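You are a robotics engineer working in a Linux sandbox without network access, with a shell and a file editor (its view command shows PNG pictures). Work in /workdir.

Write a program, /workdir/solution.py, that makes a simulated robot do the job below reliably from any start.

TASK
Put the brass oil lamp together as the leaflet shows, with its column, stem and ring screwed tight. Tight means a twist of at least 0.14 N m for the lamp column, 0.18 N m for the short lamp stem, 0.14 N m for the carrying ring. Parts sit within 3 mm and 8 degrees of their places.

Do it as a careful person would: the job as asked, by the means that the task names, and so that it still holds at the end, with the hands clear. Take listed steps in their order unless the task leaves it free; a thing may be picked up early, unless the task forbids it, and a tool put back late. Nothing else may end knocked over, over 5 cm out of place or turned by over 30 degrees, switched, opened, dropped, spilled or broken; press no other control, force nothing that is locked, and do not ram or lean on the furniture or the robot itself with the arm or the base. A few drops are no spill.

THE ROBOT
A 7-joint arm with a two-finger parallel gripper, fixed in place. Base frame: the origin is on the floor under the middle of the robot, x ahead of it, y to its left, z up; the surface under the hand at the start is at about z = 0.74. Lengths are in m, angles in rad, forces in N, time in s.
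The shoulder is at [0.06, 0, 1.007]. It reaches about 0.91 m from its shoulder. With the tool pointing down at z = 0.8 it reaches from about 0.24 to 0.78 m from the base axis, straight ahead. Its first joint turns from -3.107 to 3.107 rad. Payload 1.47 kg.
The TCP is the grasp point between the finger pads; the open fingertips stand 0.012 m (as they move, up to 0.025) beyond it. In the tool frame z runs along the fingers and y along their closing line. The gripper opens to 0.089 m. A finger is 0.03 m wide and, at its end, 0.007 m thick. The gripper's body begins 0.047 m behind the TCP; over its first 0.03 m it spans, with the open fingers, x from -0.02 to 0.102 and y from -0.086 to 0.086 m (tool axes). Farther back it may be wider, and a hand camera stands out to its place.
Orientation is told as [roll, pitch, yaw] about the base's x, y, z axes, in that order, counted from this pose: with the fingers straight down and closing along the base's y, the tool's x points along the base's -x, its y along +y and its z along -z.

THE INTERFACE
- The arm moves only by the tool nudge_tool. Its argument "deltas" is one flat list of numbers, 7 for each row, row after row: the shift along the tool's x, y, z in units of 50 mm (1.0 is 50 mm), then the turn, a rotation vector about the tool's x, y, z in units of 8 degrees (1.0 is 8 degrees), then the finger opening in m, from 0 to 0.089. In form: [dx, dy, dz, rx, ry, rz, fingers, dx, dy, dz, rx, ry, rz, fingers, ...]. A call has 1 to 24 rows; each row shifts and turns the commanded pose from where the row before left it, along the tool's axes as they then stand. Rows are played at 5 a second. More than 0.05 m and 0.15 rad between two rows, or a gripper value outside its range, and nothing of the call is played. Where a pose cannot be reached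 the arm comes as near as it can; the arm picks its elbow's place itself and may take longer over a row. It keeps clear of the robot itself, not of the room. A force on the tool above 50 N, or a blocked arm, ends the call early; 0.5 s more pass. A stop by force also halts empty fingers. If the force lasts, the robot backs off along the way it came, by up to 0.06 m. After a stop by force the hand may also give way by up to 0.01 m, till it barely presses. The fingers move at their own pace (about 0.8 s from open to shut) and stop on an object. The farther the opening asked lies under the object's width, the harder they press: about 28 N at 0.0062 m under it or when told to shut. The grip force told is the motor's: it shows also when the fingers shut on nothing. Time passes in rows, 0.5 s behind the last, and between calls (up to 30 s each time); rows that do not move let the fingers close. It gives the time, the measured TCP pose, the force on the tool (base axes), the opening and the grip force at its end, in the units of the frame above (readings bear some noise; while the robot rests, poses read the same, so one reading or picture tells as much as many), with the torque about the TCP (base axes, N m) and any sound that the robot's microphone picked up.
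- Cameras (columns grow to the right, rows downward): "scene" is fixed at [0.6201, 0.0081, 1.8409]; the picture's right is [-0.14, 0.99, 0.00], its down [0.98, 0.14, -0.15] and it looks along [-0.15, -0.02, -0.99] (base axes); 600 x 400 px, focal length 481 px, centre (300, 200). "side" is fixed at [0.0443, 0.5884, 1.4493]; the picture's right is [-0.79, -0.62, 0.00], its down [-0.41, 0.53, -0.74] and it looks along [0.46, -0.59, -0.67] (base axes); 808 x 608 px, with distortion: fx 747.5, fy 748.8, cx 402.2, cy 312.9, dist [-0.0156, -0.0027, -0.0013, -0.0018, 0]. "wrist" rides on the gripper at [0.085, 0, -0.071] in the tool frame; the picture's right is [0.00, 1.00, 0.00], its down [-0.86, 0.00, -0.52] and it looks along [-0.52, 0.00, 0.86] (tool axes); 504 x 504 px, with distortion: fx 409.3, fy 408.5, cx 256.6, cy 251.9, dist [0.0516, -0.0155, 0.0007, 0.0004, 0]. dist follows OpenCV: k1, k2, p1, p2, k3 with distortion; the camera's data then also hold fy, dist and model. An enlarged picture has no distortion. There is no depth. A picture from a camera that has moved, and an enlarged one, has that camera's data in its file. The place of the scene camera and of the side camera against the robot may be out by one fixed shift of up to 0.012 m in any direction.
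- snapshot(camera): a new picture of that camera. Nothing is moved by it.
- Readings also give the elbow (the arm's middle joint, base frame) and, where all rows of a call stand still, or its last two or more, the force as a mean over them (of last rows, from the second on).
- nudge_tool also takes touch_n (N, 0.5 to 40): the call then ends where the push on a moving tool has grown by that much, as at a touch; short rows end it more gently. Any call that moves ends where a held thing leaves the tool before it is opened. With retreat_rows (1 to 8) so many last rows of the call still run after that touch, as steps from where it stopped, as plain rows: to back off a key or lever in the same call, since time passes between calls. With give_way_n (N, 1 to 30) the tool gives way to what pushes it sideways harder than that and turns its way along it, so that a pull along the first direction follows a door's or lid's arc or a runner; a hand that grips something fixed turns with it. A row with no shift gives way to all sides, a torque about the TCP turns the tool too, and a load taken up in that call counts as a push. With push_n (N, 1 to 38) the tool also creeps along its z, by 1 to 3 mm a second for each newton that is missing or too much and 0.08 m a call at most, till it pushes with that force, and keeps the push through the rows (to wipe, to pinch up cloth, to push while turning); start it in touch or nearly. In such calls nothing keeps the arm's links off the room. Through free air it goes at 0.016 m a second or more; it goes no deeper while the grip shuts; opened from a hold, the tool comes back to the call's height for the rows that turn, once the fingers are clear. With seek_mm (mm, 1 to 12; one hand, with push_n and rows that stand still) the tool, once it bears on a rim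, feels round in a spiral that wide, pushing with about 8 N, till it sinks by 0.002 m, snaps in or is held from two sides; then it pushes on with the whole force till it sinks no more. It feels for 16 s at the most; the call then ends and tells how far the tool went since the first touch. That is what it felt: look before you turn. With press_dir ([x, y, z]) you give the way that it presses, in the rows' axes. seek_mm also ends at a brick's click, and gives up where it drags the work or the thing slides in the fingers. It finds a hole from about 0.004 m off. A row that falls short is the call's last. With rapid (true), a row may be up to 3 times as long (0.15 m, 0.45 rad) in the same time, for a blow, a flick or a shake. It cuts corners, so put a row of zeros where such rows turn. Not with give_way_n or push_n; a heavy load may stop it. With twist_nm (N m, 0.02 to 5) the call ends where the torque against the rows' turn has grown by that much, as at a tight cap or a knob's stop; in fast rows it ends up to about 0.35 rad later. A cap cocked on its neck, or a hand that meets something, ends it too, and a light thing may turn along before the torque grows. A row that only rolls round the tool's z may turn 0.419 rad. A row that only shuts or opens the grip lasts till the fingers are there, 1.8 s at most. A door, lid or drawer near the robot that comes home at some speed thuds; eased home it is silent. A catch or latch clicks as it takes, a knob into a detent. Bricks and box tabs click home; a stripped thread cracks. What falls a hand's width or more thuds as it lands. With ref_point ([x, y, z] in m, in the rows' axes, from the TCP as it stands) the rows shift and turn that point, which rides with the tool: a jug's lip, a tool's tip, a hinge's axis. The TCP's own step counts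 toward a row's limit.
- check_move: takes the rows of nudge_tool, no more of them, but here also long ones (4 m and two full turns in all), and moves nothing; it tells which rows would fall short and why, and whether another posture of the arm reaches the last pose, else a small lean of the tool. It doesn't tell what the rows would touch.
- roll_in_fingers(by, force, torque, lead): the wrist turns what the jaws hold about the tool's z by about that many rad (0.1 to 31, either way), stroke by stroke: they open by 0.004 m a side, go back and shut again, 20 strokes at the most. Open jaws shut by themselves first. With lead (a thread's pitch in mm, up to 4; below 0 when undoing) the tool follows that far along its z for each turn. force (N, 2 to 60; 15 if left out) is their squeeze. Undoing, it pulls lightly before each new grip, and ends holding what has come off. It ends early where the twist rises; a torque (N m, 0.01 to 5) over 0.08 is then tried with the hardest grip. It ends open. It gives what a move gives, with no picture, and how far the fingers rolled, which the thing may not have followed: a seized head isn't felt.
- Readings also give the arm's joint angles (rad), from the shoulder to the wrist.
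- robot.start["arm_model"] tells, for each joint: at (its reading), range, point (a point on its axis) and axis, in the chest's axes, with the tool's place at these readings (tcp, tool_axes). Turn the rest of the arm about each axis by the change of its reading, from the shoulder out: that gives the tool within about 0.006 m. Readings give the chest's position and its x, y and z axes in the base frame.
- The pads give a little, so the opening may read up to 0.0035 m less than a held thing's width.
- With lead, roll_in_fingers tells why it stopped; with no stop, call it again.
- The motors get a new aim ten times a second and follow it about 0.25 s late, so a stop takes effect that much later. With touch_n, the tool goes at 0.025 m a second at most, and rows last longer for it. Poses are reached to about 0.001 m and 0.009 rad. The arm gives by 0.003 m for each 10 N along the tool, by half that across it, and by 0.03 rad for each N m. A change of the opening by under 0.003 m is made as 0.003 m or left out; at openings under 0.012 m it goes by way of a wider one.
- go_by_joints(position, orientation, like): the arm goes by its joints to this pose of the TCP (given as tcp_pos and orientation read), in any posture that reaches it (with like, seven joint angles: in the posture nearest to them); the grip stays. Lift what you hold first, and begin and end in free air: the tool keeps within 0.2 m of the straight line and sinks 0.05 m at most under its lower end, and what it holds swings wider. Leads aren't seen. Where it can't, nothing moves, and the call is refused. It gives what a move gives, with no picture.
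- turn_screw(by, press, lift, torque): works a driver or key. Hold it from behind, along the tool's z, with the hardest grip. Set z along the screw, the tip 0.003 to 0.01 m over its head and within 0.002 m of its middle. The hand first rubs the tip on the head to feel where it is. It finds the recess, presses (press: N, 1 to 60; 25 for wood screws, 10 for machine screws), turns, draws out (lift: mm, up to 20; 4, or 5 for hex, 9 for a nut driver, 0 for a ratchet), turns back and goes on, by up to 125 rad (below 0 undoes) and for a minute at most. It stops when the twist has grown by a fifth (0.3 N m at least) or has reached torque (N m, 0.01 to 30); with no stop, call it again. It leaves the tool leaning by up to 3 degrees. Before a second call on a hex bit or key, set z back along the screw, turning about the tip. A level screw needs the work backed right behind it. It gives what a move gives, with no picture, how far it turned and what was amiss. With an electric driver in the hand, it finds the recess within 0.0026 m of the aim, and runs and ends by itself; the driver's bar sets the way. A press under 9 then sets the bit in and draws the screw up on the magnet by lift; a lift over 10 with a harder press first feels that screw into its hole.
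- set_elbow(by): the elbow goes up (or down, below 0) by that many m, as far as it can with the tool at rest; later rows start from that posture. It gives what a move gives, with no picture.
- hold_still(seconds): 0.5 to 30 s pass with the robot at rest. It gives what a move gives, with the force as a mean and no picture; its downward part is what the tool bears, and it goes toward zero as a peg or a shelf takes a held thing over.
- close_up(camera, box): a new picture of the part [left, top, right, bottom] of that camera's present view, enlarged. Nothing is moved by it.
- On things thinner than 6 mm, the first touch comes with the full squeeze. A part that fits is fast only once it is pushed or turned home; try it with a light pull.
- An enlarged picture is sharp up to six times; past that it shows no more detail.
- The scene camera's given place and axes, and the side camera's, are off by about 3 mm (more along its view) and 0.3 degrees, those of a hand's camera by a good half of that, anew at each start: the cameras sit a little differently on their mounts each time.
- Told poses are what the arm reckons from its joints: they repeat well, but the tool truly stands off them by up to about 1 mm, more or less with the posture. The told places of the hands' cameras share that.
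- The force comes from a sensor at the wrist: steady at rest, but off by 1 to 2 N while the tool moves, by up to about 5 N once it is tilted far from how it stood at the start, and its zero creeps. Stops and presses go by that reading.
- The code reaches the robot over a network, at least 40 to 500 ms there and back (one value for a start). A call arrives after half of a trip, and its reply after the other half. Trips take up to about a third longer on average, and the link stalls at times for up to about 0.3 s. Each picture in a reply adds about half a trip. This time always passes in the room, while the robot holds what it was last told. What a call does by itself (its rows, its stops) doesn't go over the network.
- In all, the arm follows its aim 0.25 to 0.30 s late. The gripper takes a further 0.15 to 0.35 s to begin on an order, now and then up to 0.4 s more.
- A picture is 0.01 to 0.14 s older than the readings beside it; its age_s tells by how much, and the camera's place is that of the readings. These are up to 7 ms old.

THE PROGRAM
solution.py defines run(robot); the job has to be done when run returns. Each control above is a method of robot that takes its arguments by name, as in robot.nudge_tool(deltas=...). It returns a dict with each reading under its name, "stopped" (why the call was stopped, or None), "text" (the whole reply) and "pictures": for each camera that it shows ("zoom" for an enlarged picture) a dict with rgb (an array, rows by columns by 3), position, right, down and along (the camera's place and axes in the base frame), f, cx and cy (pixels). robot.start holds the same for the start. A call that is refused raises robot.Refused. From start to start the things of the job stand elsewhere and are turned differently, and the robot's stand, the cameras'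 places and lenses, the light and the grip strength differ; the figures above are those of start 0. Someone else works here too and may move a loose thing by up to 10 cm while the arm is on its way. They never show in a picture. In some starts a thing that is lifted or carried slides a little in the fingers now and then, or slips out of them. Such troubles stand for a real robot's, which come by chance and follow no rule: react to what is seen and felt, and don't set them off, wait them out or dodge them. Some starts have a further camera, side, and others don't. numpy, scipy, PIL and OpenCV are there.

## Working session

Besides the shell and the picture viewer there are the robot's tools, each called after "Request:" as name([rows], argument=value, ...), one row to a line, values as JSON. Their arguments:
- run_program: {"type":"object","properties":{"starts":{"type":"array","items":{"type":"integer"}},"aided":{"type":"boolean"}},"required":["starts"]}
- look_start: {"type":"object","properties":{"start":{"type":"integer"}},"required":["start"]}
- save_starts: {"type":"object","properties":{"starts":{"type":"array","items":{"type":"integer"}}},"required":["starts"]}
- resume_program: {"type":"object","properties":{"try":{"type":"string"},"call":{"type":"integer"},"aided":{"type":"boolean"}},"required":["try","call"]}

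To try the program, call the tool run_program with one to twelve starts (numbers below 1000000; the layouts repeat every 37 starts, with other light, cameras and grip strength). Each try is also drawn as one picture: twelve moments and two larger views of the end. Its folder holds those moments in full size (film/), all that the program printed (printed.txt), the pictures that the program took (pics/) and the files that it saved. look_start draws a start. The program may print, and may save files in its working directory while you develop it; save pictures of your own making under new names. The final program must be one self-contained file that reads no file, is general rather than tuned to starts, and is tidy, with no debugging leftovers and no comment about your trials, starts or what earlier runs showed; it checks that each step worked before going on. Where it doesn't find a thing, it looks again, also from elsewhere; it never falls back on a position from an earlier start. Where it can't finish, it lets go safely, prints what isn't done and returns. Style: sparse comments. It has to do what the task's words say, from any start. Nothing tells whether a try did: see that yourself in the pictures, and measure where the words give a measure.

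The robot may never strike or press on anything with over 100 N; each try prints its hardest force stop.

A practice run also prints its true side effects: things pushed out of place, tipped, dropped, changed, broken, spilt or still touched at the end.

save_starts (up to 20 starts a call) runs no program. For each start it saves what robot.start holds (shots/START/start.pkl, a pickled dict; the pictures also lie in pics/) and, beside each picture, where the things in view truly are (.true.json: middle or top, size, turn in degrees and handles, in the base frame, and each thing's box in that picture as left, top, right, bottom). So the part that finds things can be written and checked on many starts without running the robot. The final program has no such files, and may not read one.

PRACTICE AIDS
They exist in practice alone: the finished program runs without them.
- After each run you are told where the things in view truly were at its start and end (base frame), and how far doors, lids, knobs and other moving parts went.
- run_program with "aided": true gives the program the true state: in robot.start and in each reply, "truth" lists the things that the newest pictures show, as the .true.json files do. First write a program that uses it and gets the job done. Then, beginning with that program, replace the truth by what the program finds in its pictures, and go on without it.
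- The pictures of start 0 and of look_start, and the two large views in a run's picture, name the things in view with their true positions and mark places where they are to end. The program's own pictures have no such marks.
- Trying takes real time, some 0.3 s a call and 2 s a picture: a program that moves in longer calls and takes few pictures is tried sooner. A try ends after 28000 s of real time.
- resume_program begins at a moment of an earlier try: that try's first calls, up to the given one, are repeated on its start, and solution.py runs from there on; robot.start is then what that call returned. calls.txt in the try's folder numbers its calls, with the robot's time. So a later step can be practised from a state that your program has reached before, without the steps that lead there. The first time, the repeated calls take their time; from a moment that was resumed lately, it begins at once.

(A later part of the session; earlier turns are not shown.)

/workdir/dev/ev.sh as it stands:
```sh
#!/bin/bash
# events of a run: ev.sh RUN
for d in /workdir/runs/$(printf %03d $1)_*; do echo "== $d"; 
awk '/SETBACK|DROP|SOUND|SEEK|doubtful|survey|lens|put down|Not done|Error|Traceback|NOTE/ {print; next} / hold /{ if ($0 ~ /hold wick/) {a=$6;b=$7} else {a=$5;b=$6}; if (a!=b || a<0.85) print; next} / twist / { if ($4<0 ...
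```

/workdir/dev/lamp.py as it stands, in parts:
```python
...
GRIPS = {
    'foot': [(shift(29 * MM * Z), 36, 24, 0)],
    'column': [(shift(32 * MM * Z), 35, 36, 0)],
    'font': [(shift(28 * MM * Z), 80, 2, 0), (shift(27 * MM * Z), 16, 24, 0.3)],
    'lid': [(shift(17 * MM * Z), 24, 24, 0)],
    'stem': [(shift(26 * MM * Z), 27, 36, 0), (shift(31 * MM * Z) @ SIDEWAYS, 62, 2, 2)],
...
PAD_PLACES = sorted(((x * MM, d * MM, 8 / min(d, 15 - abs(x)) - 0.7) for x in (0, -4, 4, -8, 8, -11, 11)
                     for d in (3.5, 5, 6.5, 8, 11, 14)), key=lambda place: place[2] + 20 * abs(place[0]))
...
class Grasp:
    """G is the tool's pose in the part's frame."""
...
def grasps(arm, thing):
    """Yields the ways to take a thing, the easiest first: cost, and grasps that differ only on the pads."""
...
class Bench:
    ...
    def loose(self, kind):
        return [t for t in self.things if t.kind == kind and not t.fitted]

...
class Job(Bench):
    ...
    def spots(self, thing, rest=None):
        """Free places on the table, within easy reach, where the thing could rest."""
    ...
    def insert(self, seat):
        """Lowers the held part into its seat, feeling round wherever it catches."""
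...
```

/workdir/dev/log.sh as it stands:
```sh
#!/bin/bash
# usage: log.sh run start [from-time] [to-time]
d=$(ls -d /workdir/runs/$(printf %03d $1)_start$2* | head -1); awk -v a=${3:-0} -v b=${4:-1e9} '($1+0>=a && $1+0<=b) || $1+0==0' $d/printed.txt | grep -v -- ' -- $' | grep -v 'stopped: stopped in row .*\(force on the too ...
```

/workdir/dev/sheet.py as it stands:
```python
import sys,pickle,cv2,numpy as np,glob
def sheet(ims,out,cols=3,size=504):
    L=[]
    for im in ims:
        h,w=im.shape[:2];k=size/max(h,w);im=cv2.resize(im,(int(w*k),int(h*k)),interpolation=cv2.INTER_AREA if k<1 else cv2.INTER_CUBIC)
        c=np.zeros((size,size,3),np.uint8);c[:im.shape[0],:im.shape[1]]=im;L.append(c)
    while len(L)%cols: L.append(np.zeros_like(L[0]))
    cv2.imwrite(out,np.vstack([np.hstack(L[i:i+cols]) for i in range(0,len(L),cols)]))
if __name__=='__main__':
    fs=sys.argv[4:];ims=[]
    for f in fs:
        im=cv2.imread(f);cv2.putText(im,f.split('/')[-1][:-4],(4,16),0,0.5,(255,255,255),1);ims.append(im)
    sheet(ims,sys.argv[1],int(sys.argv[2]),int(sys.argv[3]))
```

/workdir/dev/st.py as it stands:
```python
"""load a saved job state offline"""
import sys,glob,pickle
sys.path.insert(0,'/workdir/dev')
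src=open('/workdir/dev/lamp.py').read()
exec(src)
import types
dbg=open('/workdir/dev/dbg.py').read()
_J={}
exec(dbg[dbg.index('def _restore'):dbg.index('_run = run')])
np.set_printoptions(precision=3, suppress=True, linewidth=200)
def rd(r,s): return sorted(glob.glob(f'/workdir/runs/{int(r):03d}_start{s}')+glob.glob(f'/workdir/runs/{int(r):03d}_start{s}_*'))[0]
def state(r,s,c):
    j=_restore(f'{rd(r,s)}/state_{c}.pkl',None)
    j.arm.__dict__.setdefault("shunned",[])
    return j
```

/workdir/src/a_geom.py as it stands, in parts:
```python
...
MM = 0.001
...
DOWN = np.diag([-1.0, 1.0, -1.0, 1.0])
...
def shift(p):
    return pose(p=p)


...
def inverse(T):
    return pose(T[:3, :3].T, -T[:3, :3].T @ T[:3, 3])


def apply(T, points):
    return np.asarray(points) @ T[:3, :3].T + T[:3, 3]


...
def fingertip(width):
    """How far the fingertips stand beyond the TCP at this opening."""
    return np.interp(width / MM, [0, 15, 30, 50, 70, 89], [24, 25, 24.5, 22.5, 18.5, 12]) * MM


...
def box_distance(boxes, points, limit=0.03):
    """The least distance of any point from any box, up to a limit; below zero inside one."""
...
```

Request:
run_program(starts=[4,5,18])

```text
start 4: the program ran to its end; ended at 5238 s after 3591 calls; force stops 0; side effects: none; picture: runs/025_start4/film.png
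truly, at the start (base frame, m): lamp foot middle [0.614, 0.256, 0.762], turned -32.0 degrees; four-beaked oil font middle [0.246, 0.464, 0.758], turned -112.0 degrees; wick holder middle [0.433, 0.346, 0.758], turned -28.0 degrees; wick holder middle [0.531, 0.339, 0.758], turned -17.0 degrees; wick holder middle [0.574, 0.493, 0.758], turned -119.0 degrees; wick holder middle [0.494, 0.406, 0.758], turned 36.0 degrees; font lid middle [0.37, 0.256, 0.75], turned 68.0 degrees; lamp shade middle [0.604, 0.059, 0.793], turned -40.0 degrees; lamp shade middle [0.673, 0.002, 0.793], turned -40.0 degrees; lamp column middle [0.787, 0.135, 0.767], turned 29.0 degrees; short lamp stem middle [0.769, 0.052, 0.754], turned 12.0 degrees; carrying ring middle [0.857, 0.235, 0.748], turned -177.0 degrees
truly, at the end (base frame, m): lamp foot middle [0.61, 0.262, 0.762], turned -82.0 degrees; four-beaked oil font middle [0.246, 0.464, 0.758], turned -112.0 degrees; wick holder middle [0.433, 0.346, 0.758], turned -28.0 degrees; wick holder middle [0.531, 0.339, 0.758], turned -17.0 degrees; wick holder middle [0.574, 0.493, 0.758], turned -119.0 degrees; wick holder middle [0.494, 0.406, 0.758], turned 36.0 degrees; font lid middle [0.37, 0.256, 0.75], turned 68.0 degrees; lamp shade middle [0.604, 0.059, 0.793], turned -40.0 degrees; lamp shade middle [0.673, 0.002, 0.793], turned -40.0 degrees; lamp column middle [0.61, 0.262, 0.835], turned 130.0 degrees; short lamp stem middle [0.769, 0.052, 0.754], turned 12.0 degrees; carrying ring middle [0.857, 0.235, 0.748], turned -177.0 degrees; shade block middle [0.639, 0.03, 0.751], turned -40.0 degrees; peg board middle [0.82, 0.113, 0.751], turned -45.0 degrees; leaflet middle [0.727, 0.604, 0.873], turned -45.0 degrees; wick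 block middle [0.431, 0.545, 0.749], turned -45.0 degrees
.3] 0.0312 -2.642 
5199.4 c3564 twist 0.04 0.039 [-0.15 -0.19  0.2 ] [0.9 0.5 1.9] [611.2 261.9 853.3] 0.0307 -2.606 
5200.9 c3565 twist 0.04 0.042 [-0.14 -0.06  0.2 ] [1.2 0.2 1.7] [611.1 261.9 853.3] 0.0307 -2.566 
5202.3 c3566 twist 0.04 0.038 [-0.12 -0.14  0.22] [0.7 0.1 1.9] [611.1 261.8 853.3] 0.0307 -2.531 
5203.7 c3567 twist 0.04 0.042 [-0.1  -0.06  0.22] [1.  0.4 2.1] [611.1 261.8 853.3] 0.0307 -2.492 
5205.1 c3568 twist 0.04 0.03501 [-0.12 -0.19  0.22] [0.8 0.8 1.9] [611.2 261.8 853.3] 0.0307 -2.461 
5206.5 c3569 twist 0.04 0.03299 [-0.1  -0.11  0.55] [ 0.1 -0.2  2.3] [610.8 261.8 853.2] 0.0312 -2.428 
5207.9 c3570 twist 0.04 0.03601 [-0.13 -0.04  0.56] [-1.  -0.6  2.7] [610.5 261.9 853.2] 0.0312 -2.395 
5209.4 c3571 twist 0.04 0.04099 [-0.13 -0.06  0.5 ] [-0.3 -0.7  2.5] [610.8 261.9 853.1] 0.0317 -2.356 
5210.8 c3572 twist 0.04 0.04299 [-0.13 -0.12  0.45] [0.6 0.  2. ] [610.8 261.8 853. ] 0.0317 -2.314 
5212.2 c3573 twist 0.04 0.043 [-0.12 -0.17  0.41] [ 0.1 -0.1  2.4] [610.7 261.8 852.9] 0.032 -2.278 
5213.6 c3574 twist 0.04 0.038 [-0.16 -0.08  0.39] [-0.9 -0.6  2.7] [611.  261.8 852.8] 0.032 -2.241 
5215.0 c3575 twist 0.04 0.04001 [-0.12 -0.14  0.35] [-0.1  0.3  2.7] [610.6 261.9 852.8] 0.032 -2.204 
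5216.5 c3576 twist 0.04 0.04499 [-0.14 -0.11  0.27] [0.6 0.3 1.9] [610.7 261.5 852.6] 0.032 -2.161 
5217.9 c3577 twist 0.04 0.04201 [-0.09 -0.11  0.26] [-1.8 -0.6  2.9] [610.4 261.6 852.5] 0.0317 -2.124 
5219.3 c3578 twist 0.04 0.035 [-0.1  -0.07  0.25] [-0.3 -0.4  1.6] [610.5 261.6 852.4] 0.0317 -2.091 
5220.7 c3579 twist 0.04 0.052 [-0.11 -0.1   0.12] [-0.7 -0.2  1.3] [610.5 261.6 852.4] 0.0317 -2.04 
5222.1 c3580 twist 0.04 0.037 [-0.13 -0.06  0.13] [-0.6  0.2  1.4] [610.6 261.5 852.3] 0.0312 -2.007 
5223.6 c3581 twist 0.04 0.03699 [-0.08 -0.07  0.21] [-0.3  0.5  1.5] [610.2 261.7 852.3] 0.0307 -1.972 
5225.0 c3582 twist 0.04 0.031 [-0.14 -0.05  0.5 ] [-0.2  0.1  1.9] [610.2 261.8 852.2] 0.0307 -1.944 
5226.4 c3583 twist 0.04 0.033 [-0.06 -0.08  0.59] [-0.1 -0.7  1.9] [610.1 262.3 852.1] 0.0312 -1.911 
5227.8 c3584 twist 0.04 0.04899 [-0.1  -0.11  0.5 ] [-0.4 -0.2  2. ] [609.8 262.5 852.1] 0.0317 -1.864 
5229.2 c3585 twist 0.04 0.042 [-0.08 -0.2   0.45] [-0.7  0.3  1.7] [609.9 262.7 852. ] 0.0317 -1.827 
5229.2 c3585 NOTE tight column False -0.209 0.45 23 
5237.9 c3591 SETBACK the column does not get tight 
Not done: column, font, lid, stem, ring, wick holder, wick holder, wick holder, wick holder, shade, shade; the column does not get tight.

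start 5: the program ran to its end; ended at 1198 s after 737 calls; force stops 0; side effects: none; picture: runs/025_start5/film.png
truly, at the start (base frame, m): lamp foot middle [0.636, 0.379, 0.762], turned -94.0 degrees; four-beaked oil font middle [0.374, 0.436, 0.758], turned -20.0 degrees; wick holder middle [0.586, 0.522, 0.758], turned 116.0 degrees; wick holder middle [0.415, 0.278, 0.758], turned -28.0 degrees; wick holder middle [0.262, 0.493, 0.758], turned -6.0 degrees; wick holder middle [0.531, 0.293, 0.758], turned 125.0 degrees; font lid middle [0.195, 0.611, 0.75], turned 130.0 degrees; lamp shade middle [0.686, 0.117, 0.793], turned -50.0 degrees; lamp shade middle [0.744, 0.048, 0.793], turned -50.0 degrees; lamp column middle [0.627, 0.164, 0.756], turned -95.0 degrees; short lamp stem middle [0.813, -0.02, 0.754], turned -175.0 degrees; carrying ring middle [0.594, 0.086, 0.748], turned 91.0 degrees; shade block middle [0.715, 0.083, 0.751], turned -50.0 degrees
truly, at the end (base frame, m): lamp foot middle [0.636, 0.379, 0.762], turned -94.0 degrees; four-beaked oil font middle [0.374, 0.436, 0.758], turned -20.0 degrees; wick holder middle [0.586, 0.522, 0.758], turned 116.0 degrees; wick holder middle [0.415, 0.278, 0.758], turned -28.0 degrees; wick holder middle [0.262, 0.493, 0.758], turned -6.0 degrees; wick holder middle [0.531, 0.293, 0.758], turned 125.0 degrees; font lid middle [0.195, 0.611, 0.75], turned 130.0 degrees; lamp shade middle [0.686, 0.117, 0.793], turned -50.0 degrees; lamp shade middle [0.744, 0.048, 0.793], turned -50.0 degrees; lamp column middle [0.627, 0.164, 0.756], turned -95.0 degrees; short lamp stem middle [0.813, -0.02, 0.754], turned -175.0 degrees; carrying ring middle [0.594, 0.086, 0.748],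 turned 91.0 degrees; leaflet middle [0.822, 0.567, 0.873], turned -41.0 degrees; wick block middle [0.467, 0.58, 0.749], turned -45.0 degrees; shade block middle [0.715, 0.083, 0.751], turned -50.0 degrees; peg board middle [0.856, 0.149, 0.751], turned -45.0 degrees
, 0.762])), ('foot', 0.51, array([0.638, 0.378, 0.763]))] #53
 754.0 c485 locate foot 0.5449 [0.636 0.379 0.763] 0.09534 #54
 754.0 c485 SETBACK the foot cannot be made out 
 754.0 c485 -- 
 765.6 c497 survey; missing [] #55
 775.4 c500 doubtful [('foot', 0.55, array([0.634, 0.38 , 0.762])), ('foot', 0.5, array([0.635, 0.378, 0.763]))] #56
 775.4 c501 locate foot 0.55 [0.636 0.379 0.763] 0.0688 #57
 800.6 c513 SETBACK the foot was not seen from all round 
 800.6 c513 -- 
 803.7 c517 locate foot 0.5704 [0.636 0.379 0.764] 0.1782 #58
 828.9 c529 SETBACK the foot was not seen from all round 
 828.9 c529 -- 
 831.9 c533 locate foot 0.5845 [0.636 0.379 0.764] 0.2744 #59
 857.1 c545 SETBACK the foot was not seen from all round 
 857.1 c545 -- 
 860.2 c549 locate foot 0.5975 [0.636 0.379 0.764] 0.3578 #60
 885.5 c561 SETBACK the foot was not seen from all round 
 885.5 c561 -- 
 888.5 c565 locate foot 0.6006 [0.636 0.379 0.764] 0.4707 #61
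 913.7 c577 SETBACK the foot was not seen from all round 
 913.7 c577 -- 
 917.6 c581 locate foot 0.6009 [0.636 0.379 0.764] 0.5894 #62
 943.5 c593 SETBACK the foot was not seen from all round 
 943.5 c593 -- 
 946.6 c597 locate foot 0.6546 [0.637 0.379 0.764] 0.8046 #63
 971.6 c609 SETBACK the foot was not seen from all round 
 971.6 c609 -- 
 974.6 c613 locate foot 0.6937 [0.637 0.379 0.764] 0.997 #64
 999.8 c625 SETBACK the foot was not seen from all round 
 999.8 c625 -- 
1002.8 c629 locate foot 0.6717 [0.637 0.379 0.764] 1.172 #65
1028.1 c641 SETBACK the foot was not seen from all round 
1028.1 c641 -- 
1031.2 c645 locate foot 0.684 [0.636 0.379 0.764] 1.306 #66
1056.4 c657 SETBACK the foot was not seen from all round 
1056.4 c657 -- 
1059.4 c661 locate foot 0.6787 [0.637 0.379 0.763] 1.413 #67
1084.8 c673 SETBACK the foot was not seen from all round 
1084.8 c673 -- 
1087.9 c677 locate foot 0.6583 [0.637 0.379 0.763] 1.532 #68
1113.2 c689 SETBACK the foot was not seen from all round 
1113.2 c689 -- 
1116.3 c693 locate foot 0.6631 [0.636 0.379 0.763] 1.605 #69
1141.5 c705 SETBACK the foot was not seen from all round 
1141.5 c705 -- 
1144.5 c709 locate foot 0.6639 [0.636 0.379 0.763] 1.658 #70
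1169.7 c721 SETBACK the foot was not seen from all round 
1169.7 c721 -- 
1172.7 c725 locate foot 0.6421 [0.637 0.379 0.763] 1.721 #71
1197.9 c737 SETBACK the foot was not seen from all round 
Not done: column, font, lid, stem, ring, wick holder, wick holder, wick holder, wick holder, shade, shade; the foot was not seen from all round.

start 18: the program ran to its end; ended at 2783 s after 2184 calls; force stops 0; side effects: none; picture: runs/025_start18/film.png
truly, at the start (base frame, m): lamp foot middle [0.534, 0.162, 0.762], turned -11.0 degrees; four-beaked oil font middle [0.292, 0.359, 0.758], turned 140.0 degrees; wick holder middle [0.471, 0.351, 0.758], turned 106.0 degrees; wick holder middle [0.367, 0.44, 0.758], turned 0.0 degrees; wick holder middle [0.458, 0.6, 0.758], turned 42.0 degrees; wick holder middle [0.591, 0.406, 0.758], turned 68.0 degrees; font lid middle [0.192, 0.539, 0.75], turned 104.0 degrees; lamp shade middle [0.635, 0.022, 0.793], turned -20.0 degrees; lamp shade middle [0.72, -0.009, 0.793], turned -20.0 degrees; lamp column middle [0.854, 0.084, 0.769], turned -42.0 degrees; short lamp stem middle [0.786, -0.059, 0.754], turned 26.0 degrees; carrying ring middle [0.627, -0.103, 0.748], turned -124.0 degrees
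truly, at the end (base frame, m): lamp foot middle [0.533, 0.175, 0.762], turned -33.0 degrees; four-beaked oil font middle [0.292, 0.359, 0.758], turned 140.0 degrees; wick holder middle [0.471, 0.351, 0.758], turned 106.0 degrees; wick holder middle [0.367, 0.44, 0.758], turned 0.0 degrees; wick holder middle [0.458, 0.6, 0.758], turned 42.0 degrees; wick holder middle [0.591, 0.406, 0.758], turned 68.0 degrees; font lid middle [0.192, 0.539, 0.75], turned 104.0 degrees; lamp shade middle [0.635, 0.022, 0.793], turned -20.0 degrees; lamp shade middle [0.72, -0.009, 0.793], turned -20.0 degrees; lamp column middle [0.533, 0.175, 0.835], turned -37.0 degrees; short lamp stem middle [0.786, -0.059, 0.754], turned 26.0 degrees; carrying ring middle [0.627, -0.103, 0.748], turned -124.0 degrees; wick block middle [0.396, 0.509, 0.749], turned -45.0 degrees; leaflet middle [0.72, 0.521, 0.873], turned -47.0 degrees; shade block middle [0.678, 0.007, 0.751], turned -20.0 degrees
5.8 c2052 doubtful [] #543
2617.9 c2054 doubtful [] #544
2620.8 c2056 doubtful [] #545
2624.3 c2058 doubtful [] #546
2625.9 c2060 doubtful [] #547
2627.9 c2062 doubtful [] #548
2629.7 c2064 doubtful [] #549
2631.7 c2066 doubtful [] #550
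2634.4 c2068 doubtful [] #551
2636.6 c2070 doubtful [] #552
2638.5 c2072 doubtful [] #553
2640.8 c2074 doubtful [] #554
2643.8 c2076 doubtful [] #555
2645.9 c2078 doubtful [] #556
2647.8 c2080 doubtful [] #557
2649.7 c2082 doubtful [] #558
2652.5 c2084 doubtful [('column', 0.57, array([0.49 , 0.274, 0.758]))] #559
2656.5 c2086 doubtful [('column', 0.03, array([0.49 , 0.274, 0.758]))] #560
2656.5 c2086 SETBACK the column cannot be made out 
2656.5 c2086 -- 
2666.4 c2097 survey; missing ['column'] #561
2674.8 c2099 doubtful [] #562
2676.8 c2101 doubtful [] #563
2679.7 c2103 doubtful [] #564
2682.7 c2105 doubtful [] #565
2686.2 c2107 doubtful [] #566
2687.9 c2109 doubtful [] #567
2690.6 c2111 doubtful [] #568
2693.4 c2112 NOTE posture [ 0.375  0.035 -0.379  1.878  0.023  0.686 -0.014] [ 0.001  0.034 -0.     1.876 -0.003  0.686  0.003] 
2693.4 c2113 doubtful [] #569
2695.6 c2115 doubtful [] #570
2697.2 c2117 doubtful [] #571
2700.2 c2119 doubtful [] #572
2702.2 c2121 doubtful [] #573
2704.5 c2123 doubtful [] #574
2707.5 c2125 doubtful [] #575
2709.6 c2127 doubtful [] #576
2711.4 c2129 doubtful [] #577
2714.1 c2131 doubtful [] #578
2716.8 c2133 doubtful [('column', 0.56, array([0.49 , 0.275, 0.758]))] #579
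2720.9 c2135 doubtful [('column', 0.02, array([0.49 , 0.275, 0.758]))] #580
2720.9 c2135 SETBACK the column cannot be made out 
2720.9 c2135 -- 
2732.5 c2146 survey; missing ['column'] #581
2739.9 c2148 doubtful [] #582
2742.8 c2150 doubtful [] #583
2744.9 c2152 doubtful [] #584
2747.0 c2154 doubtful [] #585
2750.6 c2156 doubtful [] #586
2752.2 c2158 doubtful [] #587
2754.9 c2160 doubtful [] #588
2756.6 c2162 doubtful [] #589
2758.8 c2164 doubtful [] #590
2760.5 c2166 doubtful [] #591
2762.7 c2168 doubtful [] #592
2765.4 c2170 doubtful [] #593
2767.7 c2172 doubtful [] #594
2770.7 c2174 doubtful [] #595
2772.9 c2176 doubtful [] #596
2774.6 c2178 doubtful [] #597
2776.4 c2180 doubtful [] #598
2779.2 c2182 doubtful [('column', 0.46, array([0.49 , 0.278, 0.759]))] #599
2783.2 c2184 doubtful [('column', 0.02, array([0.49 , 0.278, 0.759]))] #600
2783.2 c2184 SETBACK the column cannot be made out 
Not done: column, font, lid, stem, ring, wick holder, wick holder, wick holder, wick holder, shade, shade; the column cannot be made out.
```

```bash
cd /workdir; dev/log.sh 25 4 40 260 | grep -v "^[a-z]" | cut -c1-130; grep -c SOUND runs/025_start4/printed.txt
```

```text
 55.5 c35 lens 0.9692 [0.966 0.964 0.992 0.976 0.986 0.93] [-1.365 -0.168 2.337] [0.249 0.106 -0.347] [0.615 0.256 0.74] [0.003 0.
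 59.3 c38 locate column 0.9815 [0.788 0.134 0.769] 92.8 #3
 59.3 c38 plan column 3.68 13 
 66.1 c41 pick column 0.8607 [-0.11 -0.326 -1.776] lean 16.25 [-0.008 0.007] 0.035 [0.258 0.925 -0.061 1.112 -0.192 0.915 -1.559] 
 72.4 c44 shut 0.0348 27.6 [0.4 -0.9 0.5] [0.685 -0.234 0.473] 
 74.4 c46 hold column 0.9659 0.9659 [0.419 -0.241 -1.103] [-0.104 0.556 -0.555] 0.0348 #5
 81.6 c50 hold column 0.974 0.974 [0.179 0.029 -0.209] [0.01 0.101 0.026] 0.0348 #6
 84.2 c53 hold column 0.9417 0.9417 [0.083 0.004 -0.072] [0.007 0.024 0.017] 0.0348 #7
 84.2 c53 target 0.8366 [-0.845 -0.107 -0.094] [-0. 0. 0.] [0.841 0.648 -0.047 1.984 -1.763 1.225 2.649] #8
 90.7 c56 sink True 0.00651 [0.5 0.7 -2.] [0.03 0.24 -0.19] 
 117.7 c66 twist 5.394 5.402 [-0.09 0.04 -0.01] [0.2 -1.9 -0.1] [614.6 255.5 855.4] 0.032 2.4 
 129.9 c71 twist 5.219 5.225 [-0.12 0.07 -0.01] [-0.8 -1.7 2.2] [614.3 255. 855.3] 0.032 2.428 
 142.9 c76 twist 5.224 5.23 [-0.06 0.07 0.02] [-0.5 -2.9 1.3] [614.2 254.8 853.4] 0.032 2.419 
 154.1 c81 twist 5.205 2.732 [0.01 0.03 -0.15] [0.7 -0.5 -0.1] [615.2 255.5 852.4] 0.032 0.108 
 162.6 c87 twist 0.04 0.029 [-0.08 0.08 0.17] [-1.1 -0.6 3.1] [615.5 255.6 852.6] 0.032 0.134 
 164.0 c88 twist 0.04 0.039 [-0.07 0.07 0.2] [-1. -1.1 2.8] [615.5 255.6 852.6] 0.032 0.171 
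 165.4 c89 twist 0.04 0.03899 [-0.07 0.06 0.22] [-1.1 -1.1 2.9] [615.5 255.6 852.6] 0.032 0.206 
 166.8 c90 twist 0.04 0.045 [-0.07 0.02 0.24] [-1.5 -0.8 2.8] [615.5 255.6 852.6] 0.032 0.25 
 168.2 c91 twist 0.04 0.036 [-0.07 -0.02 0.25] [-1.8 -0.7 3.1] [615.5 255.5 852.5] 0.032 0.284 
 169.7 c92 twist 0.04 0.04218 [-0.1 0.02 0.25] [-1.5 -0.5 3.] [615.5 255.5 852.5] 0.032 0.323 
 171.1 c93 twist 0.04 0.037 [-0.08 0.05 0.25] [-1.3 -0.7 2.8] [615.4 255.5 852.5] 0.032 0.356 
 172.5 c94 twist 0.04 0.04198 [-0.1 0.05 0.29] [1.6 -0.2 2.3] [615.9 255.2 852.8] 0.0317 0.396 
 173.9 c95 twist 0.04 0.03503 [-0.01 -0.03 0.27] [0.5 -0.4 2.8] [615.5 255.2 852.8] 0.0317 0.428 
 175.3 c96 twist 0.04 0.05198 [-0.14 0. 0.12] [1.7 0.3 2.5] [615.5 255.2 852.6] 0.0317 0.478 
 176.8 c97 twist 0.04 0.035 [-0.12 0.05 0.15] [0.1 -0.4 3.4] [615.8 255.1 852.6] 0.0312 0.511 
 178.2 c98 twist 0.04 0.04 [-0.01 0.03 0.23] [0.7 -0.5 2.8] [615.4 255.2 852.5] 0.0307 0.548 
 179.6 c99 twist 0.04 0.02603 [-0.08 0.02 0.53] [0.1 -0.5 3.5] [615.7 255.1 852.4] 0.0307 0.572 
 181.0 c100 twist 0.04 0.04199 [-0.03 0.02 0.59] [-0.4 -0.8 3.3] [615.1 255.4 852.4] 0.0312 0.611 
 182.4 c101 twist 0.04 0.03799 [-0.08 0.06 0.53] [0.2 -0.9 3.3] [615.3 255.3 852.3] 0.0317 0.648 
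 183.9 c102 twist 0.04 0.04399 [-0.09 0.03 0.49] [0. -1.1 3.7] [615.4 255.2 852.2] 0.0317 0.688 
 185.3 c103 twist 0.04 0.038 [-0.03 0. 0.46] [-0.1 -0.7 2.5] [615.3 255.2 852.2] 0.032 0.724 
 186.7 c104 twist 0.04 0.044 [-0.04 0.03 0.43] [0.1 -0.2 2.6] [615.2 255.2 852.1] 0.032 0.764 
 188.1 c105 twist 0.04 0.04 [-0.04 0.02 0.39] [0.1 -0.1 2.8] [615.3 255.2 852.] 0.032 0.801 
 189.6 c106 twist 0.04 0.04 [0. 0.05 0.35] [0.3 -0.7 2.7] [615.2 255.2 852.] 0.032 0.84 
 191.0 c107 twist 0.04 0.044 [-0.07 0.02 0.32] [0.2 -0.3 2.9] [615.1 255.2 851.9] 0.032 0.881 
 192.4 c108 twist 0.04 0.04 [-0.04 0.02 0.27] [0.3 -0.3 2.9] [615.2 255.5 851.6] 0.0317 0.92 
 193.8 c109 twist 0.04 0.042 [-0.1 0.04 0.24] [0.2 0.5 2.6] [615.1 255.5 851.6] 0.0317 0.958 
 195.2 c110 twist 0.04 0.045 [-0.06 0.04 0.16] [0.2 0.2 2.7] [615.1 255.5 851.5] 0.0312 1 
 195.2 c110 NOTE tight column False -0.189 0.16 23 
 204.8 c116 twist 5.324 0.025 [-0.24 -0.02 -0.22] [-0.7 1.6 0.] [615. 255.6 853.1] 0.0307 -2.494 
 213.5 c122 twist 0.04 0.028 [0.13 0.11 0.23] [-1.3 0.2 3.5] [615.4 255.7 852.9] 0.0307 -2.471 
 214.9 c123 twist 0.04 0.04 [-0.04 0.06 0.24] [-1.4 0.3 3.3] [615.4 255.6 852.9] 0.0307 -2.435 
 216.3 c124 twist 0.04 0.036 [-0.08 0.07 0.24] [-1.3 0.5 3.5] [615.4 255.6 852.9] 0.0307 -2.4 
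 217.7 c125 twist 0.04 0.046 [-0.03 0.01 0.25] [-1.4 -0.2 3.4] [615.4 255.6 852.9] 0.0307 -2.358 
 219.2 c126 twist 0.04 0.02999 [-0.09 0.04 0.55] [-0.7 -0.2 3.3] [615.6 255.5 852.9] 0.0307 -2.328 
 220.6 c127 twist 0.04 0.038 [-0.03 0.05 0.61] [-0.3 -0.2 3.2] [615.9 255.3 852.5] 0.0312 -2.293 
 222.0 c128 twist 0.04 0.04001 [-0.06 0.07 0.51] [-1.2 0.3 3.5] [615.7 255.3 852.5] 0.0317 -2.257 
 223.4 c129 twist 0.04 0.039 [-0.09 0.03 0.49] [-0.6 0.5 3.] [616.1 255.1 852.5] 0.0317 -2.22 
 224.8 c130 twist 0.04 0.04699 [-0.01 0. 0.45] [0.4 0.6 2.4] [615.7 255.2 852.4] 0.032 -2.175 
 226.2 c131 twist 0.04 0.03801 [-0.06 0.02 0.4] [1.1 0.4 2.7] [616. 255. 852.3] 0.032 -2.14 
 227.7 c132 twist 0.04 0.03999 [-0.01 0.01 0.38] [0.6 0.7 2.7] [615.5 255.2 852.2] 0.032 -2.101 
 229.1 c133 twist 0.04 0.04204 [-0.03 0. 0.35] [-0.5 0.3 2.5] [615.9 254.9 852.1] 0.032 -2.066 
 230.5 c134 twist 0.04 0.038 [-0.09 -0.01 0.3] [0.1 1.1 2.4] [615.6 255. 852.1] 0.032 -2.03 
 231.9 c135 twist 0.04 0.044 [-0.06 0.04 0.28] [0.3 0.5 2.6] [615.7 254.9 852.] 0.0317 -1.988 
 233.3 c136 twist 0.04 0.03599 [-0.04 0.04 0.24] [0.4 0.3 2.4] [615.7 254.9 852.] 0.0317 -1.955 
 234.8 c137 twist 0.04 0.052 [-0.07 0.02 0.15] [0.1 0.5 2.5] [615.8 254.7 852.] 0.0312 -1.908 
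 236.2 c138 twist 0.04 0.03599 [-0.09 -0.03 0.28] [-0.8 -0.5 3.] [615.9 254.7 851.9] 0.0307 -1.873 
 237.6 c139 twist 0.04 0.029 [-0.04 0. 0.52] [-0.5 -1.3 3.1] [615.8 254.7 851.9] 0.0307 -1.843 
 239.0 c140 twist 0.04 0.03499 [-0.06 -0.03 0.61] [-0.6 -1.3 2.9] [615.7 254.8 851.8] 0.0312 -1.81 
 240.4 c141 twist 0.04 0.042 [-0.07 0.03 0.54] [-0.3 -1.2 2.9] [615.6 254.9 851.7] 0.0317 -1.77 
 241.8 c142 twist 0.04 0.047 [-0.06 0.05 0.49] [0.3 0.2 2.5] [615.5 255. 851.7] 0.0317 -1.726 
 243.2 c143 twist 0.04 0.035 [-0.05 0.01 0.47] [0.1 0.2 2.6] [615.4 255. 851.6] 0.0317 -1.691 
 244.7 c144 twist 0.04 0.046 [-0.03 0.08 0.43] [0.5 0.1 2.3] [615.3 255. 851.5] 0.032 -1.649 
 246.1 c145 twist 0.04 0.04 [-0.05 0.03 0.39] [0.2 0.3 2.7] [615.3 255. 851.5] 0.032 -1.611 
 246.1 c145 NOTE tight column False -0.189 0.39 23 
 254.4 c151 twist 5.521 0.014 [-0.02 0.08 -0.21] [0.3 0.2 -0.1] [614.3 255.7 852.8] 0.032 -2.707 
Not done: column, font, lid, stem, ring, wick holder, wick holder, wick holder, wick holder, shade, shade; the column does not get
0
```

```bash
cd /workdir && dev/log.sh 25 5 0 130 | grep -v "^[a-z]" | cut -c1-170; echo; dev/log.sh 25 18 0 150 | grep -v "^[a-z]" | cut -c1-170; dev/ev.sh 25 | sed -n '/start18/,/start4/p' | grep -v "twist\|doubtful \[\]" | head -30; cat > dev/show.py <<'E'
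import sys,glob
sys.path.insert(0,'/workdir/dev')
from sheet import sheet
import cv2
r,s=sys.argv[1].split(':');d=sorted(glob.glob(f'/workdir/runs/{int(r):03d}_start{s}')+glob.glob(f'/workdir/runs/{int(r):03d}_start{s}_*'))[0]
ims=[]
for n in sys.argv[4:]:
    a,b=(n.split('-')+[n])[:2]
    for k in range(int(a),int(b)+1):
        for f in glob.glob(f'{d}/dbg/{k:03d}_*.jpg'):
            im=cv2.imread(f);cv2.putText(im,f.split('/')[-1][:-4],(5,25),0,0.8,(255,255,255),2);ims.append(im)
sheet(ims,'/workdir/view/a.png',int(sys.argv[2]),int(sys.argv[3]))
E
python3 dev/show.py 25:5 2 600 1-4
```

```text
 13.2 c17 survey; missing [] #1
 25.6 c23 locate foot 0.9402 [0.635 0.38 0.764] 0.05298 #2
 50.0 c35 lens 0.9543 [0.94 0.938 0.982 0.974 0.969 0.921] [1.823 -0.31 0.624] [0.073 0.058 0.107] [0.636 0.379 0.74] [0.005 0.003 -0.] [-1.163 0.039 0.782] 
 52.0 c38 locate foot 0.9398 [0.636 0.379 0.763] 0.04283 #3
 52.0 c38 plan foot inf 0 
 52.0 c38 plan foot inf 0 
 52.0 c38 SETBACK the foot cannot be taken where it lies 
 54.7 c42 locate foot 0.9375 [0.637 0.379 0.763] 0.05596 #4
 79.8 c54 lens 0.9543 [0.937 0.936 0.975 0.977 0.974 0.924] [1.897 -0.226 0.571] [0.09 0.097 -0.061] [0.636 0.379 0.74] [0.005 0.003 -0.] [-1.105 0.027 0.877] 
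 81.9 c57 locate foot 0.9365 [0.636 0.379 0.763] 0.05892 #5
 81.9 c57 plan foot inf 0 
 81.9 c57 plan foot inf 0 
 81.9 c57 SETBACK the foot cannot be taken where it lies 
 84.6 c61 locate foot 0.9361 [0.636 0.379 0.763] 0.08907 #6
 109.7 c73 lens 0.9519 [0.935 0.936 0.985 0.972 0.958 0.926] [1.412 -0.655 0.913] [0.025 0.197 -0.08] [0.636 0.379 0.74] [0.005 0.003 -0.] [-1.121 0.015 0.9] 
 111.8 c76 locate foot 0.9367 [0.637 0.379 0.763] 0.07602 #7
 111.8 c76 plan foot inf 0 
 111.8 c76 plan foot inf 0 
 111.8 c76 SETBACK the foot cannot be taken where it lies 
 114.5 c80 locate foot 0.9404 [0.636 0.379 0.763] 0.1118 #8
Not done: column, font, lid, stem, ring, wick holder, wick holder, wick holder, wick holder, shade, shade; the foot was not seen from all round.

 12.9 c17 survey; missing [] #1
 23.0 c22 locate foot 0.9641 [0.535 0.164 0.761] 0.1467 #2
 47.8 c34 lens 0.9684 [0.964 0.983 0.988 0.989 0.963 0.932] [-1.132 -0.6 -1.539] [0.026 0.246 -0.024] [0.535 0.164 0.74] [0.004 -0.01 0.] [-0.778 0.961 0.992] 
 51.1 c37 locate column 0.7813 [0.853 0.086 0.766] 90.36 #3
 51.1 c37 plan column 2.509 1 
 54.8 c40 pick column 0.8004 [-0.532 0.031 0.476] lean 40.55 [-0.008 0.008] 0.035 [0.094 0.949 0.017 1.361 -0.009 0.124 -0.005] #4
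 60.4 c43 shut 0.0336 21.8 [0.5 0.1 0.2] [0.224 -0.449 -0.823] 
 62.2 c45 hold column 0.6493 0.9804 [3.4 0.02 -2.345] [0.03 -11.339 -0.004] 0.0336 #5
 66.0 c49 hold column 0.9646 0.9646 [-0.066 0.083 0.101] [-0.01 0.098 0.005] 0.0336 #6
 67.7 c52 hold column 0.9524 0.9524 [-0.047 -0.039 0.055] [0.039 0.091 -0.035] 0.0336 #7
 67.7 c52 target 0.8953 [-0.367 -0.209 0.624] [-0. 0. -0.] [0.213 0.909 0.04 1.089 0.145 1.803 0.239] #8
 73.0 c55 sink True 0.3764 [0.7 0.6 -3.4] [0.01 -0.06 -0.01] 
 93.7 c65 twist 5.497 5.496 [-0.04 0. -0.01] [-0.1 0.2 0.1] [534.3 163.7 855.7] 0.0317 2.608 
 106.3 c70 twist 5.413 5.415 [0. 0.04 0.01] [-1.7 2.4 0.3] [534.1 163.4 854.5] 0.0312 2.594 
 118.3 c75 twist 5.395 5.394 [-0.01 0. -0.01] [-0.7 0.3 0.4] [533.7 163.3 853.6] 0.0319 2.608 
 128.1 c80 twist 5.408 2.291 [-0.03 -0.03 -0.13] [0.4 0.9 0.4] [534.4 164. 853.2] 0.0307 -0.384 
 135.8 c86 twist 0.04 0.026 [-0.03 0.08 0.25] [-1.5 -0.9 4.1] [533.9 163.2 853.1] 0.0307 -0.358 
 137.1 c87 twist 0.04 0.041 [-0.05 0.03 0.25] [-1.7 -0.9 4.1] [533.9 163.2 853.1] 0.0307 -0.319 
 138.3 c88 twist 0.04 0.042 [-0.06 0.05 0.26] [-1.5 -1.1 4.2] [533.9 163.2 853.1] 0.0307 -0.279 
 139.5 c89 twist 0.04 0.029 [-0.07 0.07 0.46] [-0.6 -1.4 3.8] [534.1 163.4 853.] 0.0307 -0.248 
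 140.8 c90 twist 0.04 0.046 [-0.17 0.05 0.48] [0.1 -1.4 3.7] [534.7 163.9 853.] 0.0312 -0.208 
 142.0 c91 twist 0.04 0.04 [0. 0.02 0.43] [1.3 -0.5 3.2] [534.9 164. 852.9] 0.0317 -0.168 
 143.2 c92 twist 0.04 0.04201 [-0.04 0.04 0.41] [0.9 -0.1 3.] [534.8 164. 852.8] 0.0317 -0.126 
 144.4 c93 twist 0.04 0.04 [-0.03 -0.03 0.37] [1.9 1. 2.2] [534.4 163.8 852.8] 0.0319 -0.086 
 145.7 c94 twist 0.04 0.03999 [-0.05 0.03 0.35] [0.4 0.4 3.6] [534.2 163.8 852.6] 0.0319 -0.047 
 146.9 c95 twist 0.04 0.038 [0.01 0. 0.33] [0.5 0. 3.2] [534. 163.7 852.5] 0.0319 -0.01 
 148.1 c96 twist 0.04 0.042 [-0.04 0.02 0.3] [0.7 0.2 3.4] [533.7 163.7 852.5] 0.0319 0.03 
 149.3 c97 twist 0.04 0.044 [-0.07 0.02 0.25] [1.3 -0.1 3.5] [534.2 163.8 852.4] 0.0317 0.075 
Not done: column, font, lid, stem, ring, wick holder, wick holder, wick holder, wick holder, shade, shade; the column cannot be made out.
== /workdir/runs/025_start18
 12.9 c17 survey; missing [] #1
 47.8 c34 lens 0.9684 [0.964 0.983 0.988 0.989 0.963 0.932] [-1.132 -0.6 -1.539] [0.026 0.246 -0.024] [0.535 0.164 0.74] [0.004 -0.01 0.] [-0.778 0.961 0.992] 
 62.2 c45 hold column 0.6493 0.9804 [3.4 0.02 -2.345] [0.03 -11.339 -0.004] 0.0336 #5
 164.0 c109 NOTE tight column False -0.189 0.3 23 
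 208.1 c144 NOTE tight column False -0.179 0.46 23 
 252.5 c179 NOTE tight column False -0.189 0.03 23 
 266.3 c190 SETBACK the column does not get tight 
 270.5 c196 NOTE astray column 0.9288 [-0.001 0. 0.001] [-0.056 -0.121 0.64] #11
 270.5 c196 SETBACK the column does not sit in its place 
 318.6 c233 NOTE tight column False -0.189 0.33 23 
 361.7 c268 NOTE tight column False -0.179 0.18 23 
 404.4 c303 NOTE tight column False -0.179 0.24 23 
 447.9 c338 NOTE tight column False -0.169 0.24 23 
 491.4 c373 NOTE tight column False -0.179 0.37 23 
 499.4 c379 SETBACK the column does not get tight 
 503.7 c385 NOTE astray column 0.9215 [-0.003 -0. 0.001] [-0.004 -0.114 -2.305] #14
 503.7 c385 SETBACK the column does not sit in its place 
 552.1 c422 NOTE tight column False -0.179 0.27 23 
 595.5 c457 NOTE tight column False -0.179 0.28 23 
 638.8 c492 NOTE tight column False -0.169 0.35 23 
 682.3 c527 NOTE tight column False -0.179 0.34 23 
 725.7 c562 NOTE tight column False -0.179 0.38 23 
 733.7 c568 SETBACK the column does not get tight 
 738.0 c574 NOTE astray column 0.9187 [-0.002 -0.002 0.001] [-0.067 -0.119 0.316] #17
 738.0 c574 SETBACK the column does not sit in its place 
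 785.8 c611 NOTE tight column False -0.179 0.32 23 
 829.2 c646 NOTE tight column False -0.179 0.42 23 
 872.8 c681 NOTE tight column False -0.179 0.46 23 
 916.8 c716 NOTE tight column False -0.179 0.55 23 
```

View /workdir/view/a.png

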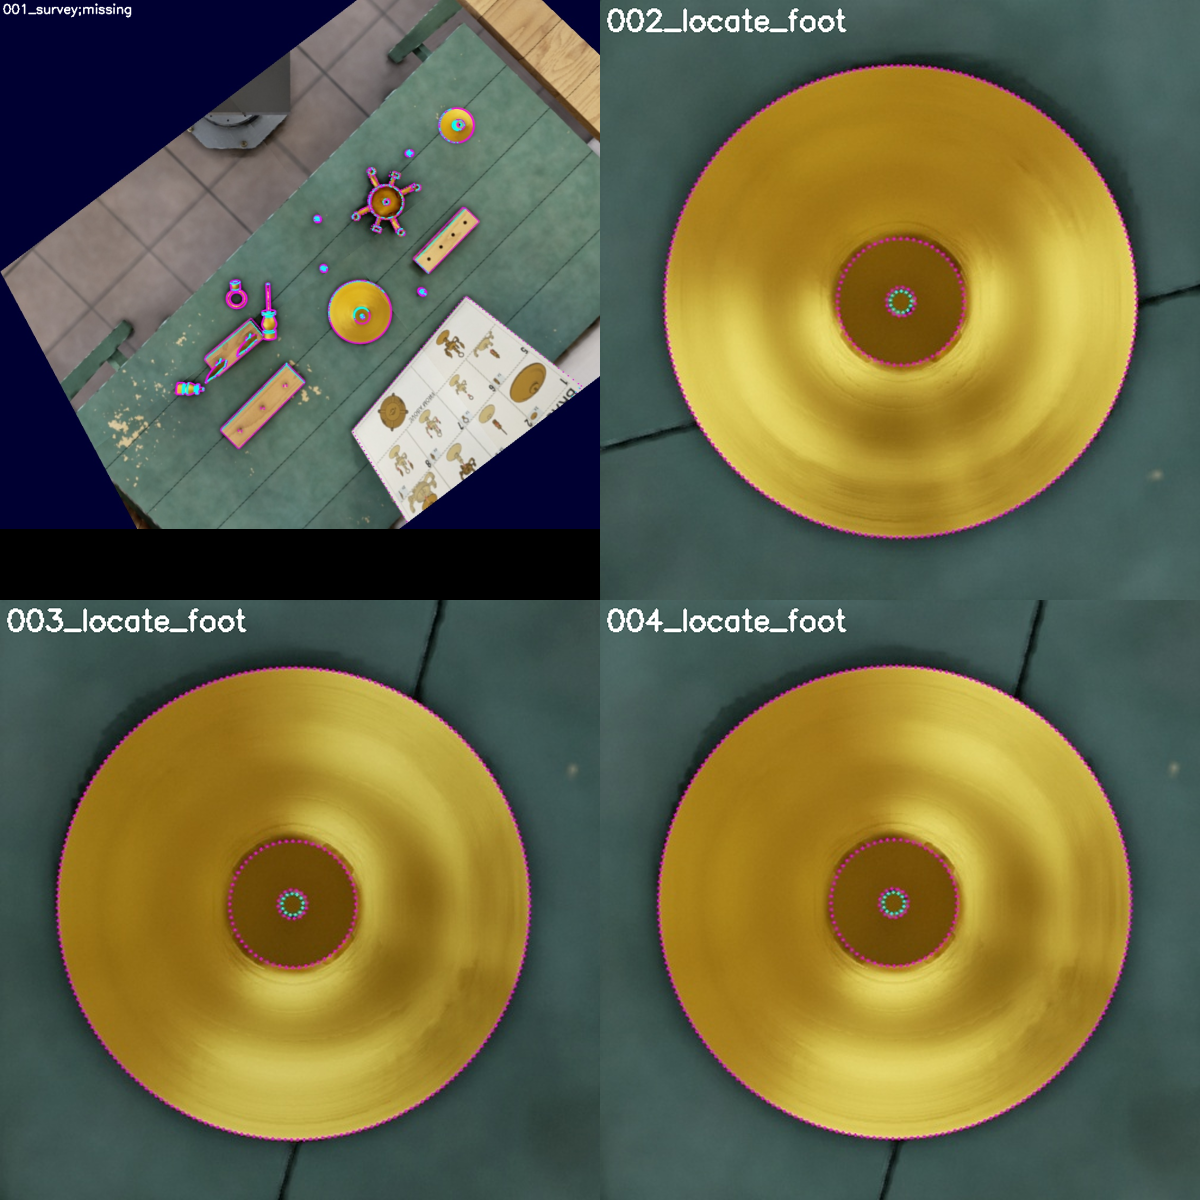

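```bash
cd /workdir && dev/ev.sh 25 | sed -n '/start18/,/start4/p' | grep -v "twist\|doubtful \[\]\|NOTE tight" | sed -n '14,30p'; cd dev; cat > t3.py <<'E'
from st import *
import time
j=state(25,5,38);a=j.arm
foot=j.loose('foot')[0]
seats=j.spots(foot);print(len(seats),[s.T[:3,3] for s in seats[::12]])
t=time.time();g=list(itertools.islice(grasps(a,foot),5));print(len(g),time.time()-t)
G=GRIPS['foot'][0][0]@DOWN
for x,depth,p in PAD_PLACES:
    if x==0:
        gr=Grasp(G@shift((-x,0,depth-fingertip(0.036))),0.036,0.051)
        pts=apply(inverse(gr.G),foot.shape.points)
        print(depth,[round(box_distance(b,pts+d*Z,3*MM)*1000,1) for b,d in ((gr.shut[:4],0),(gr.shut[4:],0),(gr.open,0))])
E
python3 t3.py
```

```text
 968.3 c757 SETBACK the column does not get tight 
 972.9 c763 NOTE astray column 0.6024 [-0.003 -0.007 0.004] [-1.058 -0.146 -2.2] #20
 972.9 c763 SETBACK the column does not sit in its place 
 980.7 c774 survey; missing ['column'] #21
1028.7 c810 doubtful [('column', 0.49, array([0.489, 0.275, 0.758]))] #39
1032.6 c812 doubtful [('column', 0.02, array([0.489, 0.275, 0.758]))] #40
1032.6 c812 SETBACK the column cannot be made out 
1042.0 c823 survey; missing ['column'] #41
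1091.5 c859 doubtful [('column', 0.58, array([0.489, 0.274, 0.758]))] #59
1095.4 c861 doubtful [('column', 0.03, array([0.489, 0.274, 0.758]))] #60
1095.4 c861 SETBACK the column cannot be made out 
1106.3 c872 survey; missing ['column'] #61
1131.7 c887 NOTE posture [0.368 0.037 -0.372 1.878 0.016 0.682 -0.007] [0.001 0.034 -0. 1.876 -0.003 0.686 0.003] 
1155.4 c908 doubtful [('column', 0.47, array([0.491, 0.274, 0.759]))] #79
1159.4 c910 doubtful [('column', 0.02, array([0.491, 0.274, 0.759]))] #80
1159.4 c910 SETBACK the column cannot be made out 
1169.7 c921 survey; missing ['column'] #81
0 []
5 0.40445971488952637
0.014 [np.float64(-3.1), np.float64(3.0), np.float64(-3.5)]
0.011 [np.float64(-3.1), np.float64(3.0), np.float64(-1.1)]
0.008 [np.float64(-2.2), np.float64(3.0), np.float64(0.6)]
0.006500000000000001 [np.float64(-1.8), np.float64(3.0), np.float64(2.1)]
0.005 [np.float64(-0.3), np.float64(3.0), np.float64(3.0)]
0.0035 [np.float64(0.0), np.float64(3.0), np.float64(3.0)]
```

```bash
cd /workdir && cat dev/tscene.py | head -40; cat dev/viz.py | head -50
```

```text
from viz import *
NAMES={'lamp foot':'foot','four-beaked oil font':'font','font lid':'lid','lamp column':'column','short lamp stem':'stem','carrying ring':'ring','lamp shade':'shade'}
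def scene_view(D):
    ch=Chain(D['start']);pics=[]
    for q,T,zs in D['scene']:
        for z in zs:
            p=topic(z);blank_arm(p,ch,q,T);pics.append(p)
    return plan_view(pics)
def outline(view,things):
    im=(255*(view.rgb[:,:,::-1]/255.)**0.8).astype(np.uint8)
    for t in things:
        cs,_=cv2.findContours(view.mask(t.shape.pieces,t.T),cv2.RETR_LIST,cv2.CHAIN_APPROX_NONE);cv2.drawContours(im,cs,-1,(255,0,255),1)
        cv2.putText(im,t.kind,tuple(view.project(t.centre).astype(int)+[10,-10]),0,0.5,(255,255,0),1)
    return im
if __name__=='__main__':
  ims=[]
  for s in map(int,sys.argv[1:]):
    D=data(s);t0=time.time();v=scene_view(D);t1=time.time()
    F=find(v,['leaflet','shade block','peg board','wick block'],[])
    F+=[Thing('shade',T) for b in F if b.kind=='shade block' for T in shades_in(b)]
    F+=find(v,['foot','font','lid','column','stem','ring']+['wick holder']*4,F)
    print(s,len(F),round(t1-t0,1),round(time.time()-t1,1))
    e=[]
    for x in D['truth']:
        k=NAMES.get(x['name'],x['name']);c=[(t.centre-x['centre'])*1000 for t in F if t.kind==k]
        e.append(k+':'+(str(np.round(min(c,key=np.linalg.norm)[:2]).astype(int)) if c else 'MISSING'))
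    print('  ',' '.join(e));ims.append(outline(v,F))
    pickle.dump([(t.kind,t.T) for t in F],open(f'/workdir/dev/found{s}.pkl','wb'))
  sheet(ims,'/workdir/view/a.png',2,900)
import sys;sys.path.insert(0,'/workdir/dev')
import pickle,time,numpy as np,cv2
import lamp as L
from lamp import *
from sheet import sheet
np.set_printoptions(precision=4,suppress=True,linewidth=170)
def topic(z):
    p=Picture(z['rgb'],pose(np.c_[z['right'],z['down'],z['along']],z['position']),z['f'],z['cx'],z['cy']);p.tool=z.get('T');return p
def draw(pic,things,k=1,others=(),gain=1.3):
    im=(255*(pic.rgb[:,:,::-1]/255.)**(1/gain)).astype(np.uint8)
    im[pic.seen==0]=im[pic.seen==0]//2+np.array([60,0,0],np.uint8)
    im=cv2.resize(im,None,fx=k,fy=k,interpolation=cv2.INTER_CUBIC)
    for t in things:
        c=edge_clues(pic,t,[o for o in list(things)+list(others) if o is not t],1.5*MM)
        if not c: continue
        for u,r in zip(pic.project(c[0]),c[2]):
            u=(u+0.5)*k-0.5
            cv2.circle(im,(int(u[0]*8),int(u[1]*8)),7,(255,0,255) if r else (255,255,0),-1,cv2.LINE_AA,3)
    return im
def raw2(d):
    p=Picture(d['rgb'],d['C'].copy(),d['f'],*(d['middle']+0.5),d['seen'].copy());p.tool=d['tool'];return p
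import glob
def data(s): return pickle.load(open(sorted(glob.glob(f'/workdir/runs/*_start{s}/data.pkl'))[-1],'rb'))
def calib(D,verbose=False):
    pics=[raw2(d) for d in D['cal']]
    c=[x for x in D['truth'] if x['name']=='lamp foot'][0]['centre']
    t=Thing('foot',shift([c[0],c[1],TABLE]));C0=pics[0].C.copy()
    s=fit(pics,[t],[0.005,0.005,0.0005,1e-3,1e-3,1e-4],lens=[0.002]*3+[0.005]*3)
    d=inverse(C0)@pics[0].C
    if verbose: print('cal',s,t.T[:3,3],c,d[:3,3]*1000,rotvec(d)/DEG)
    return d,t,pics
```

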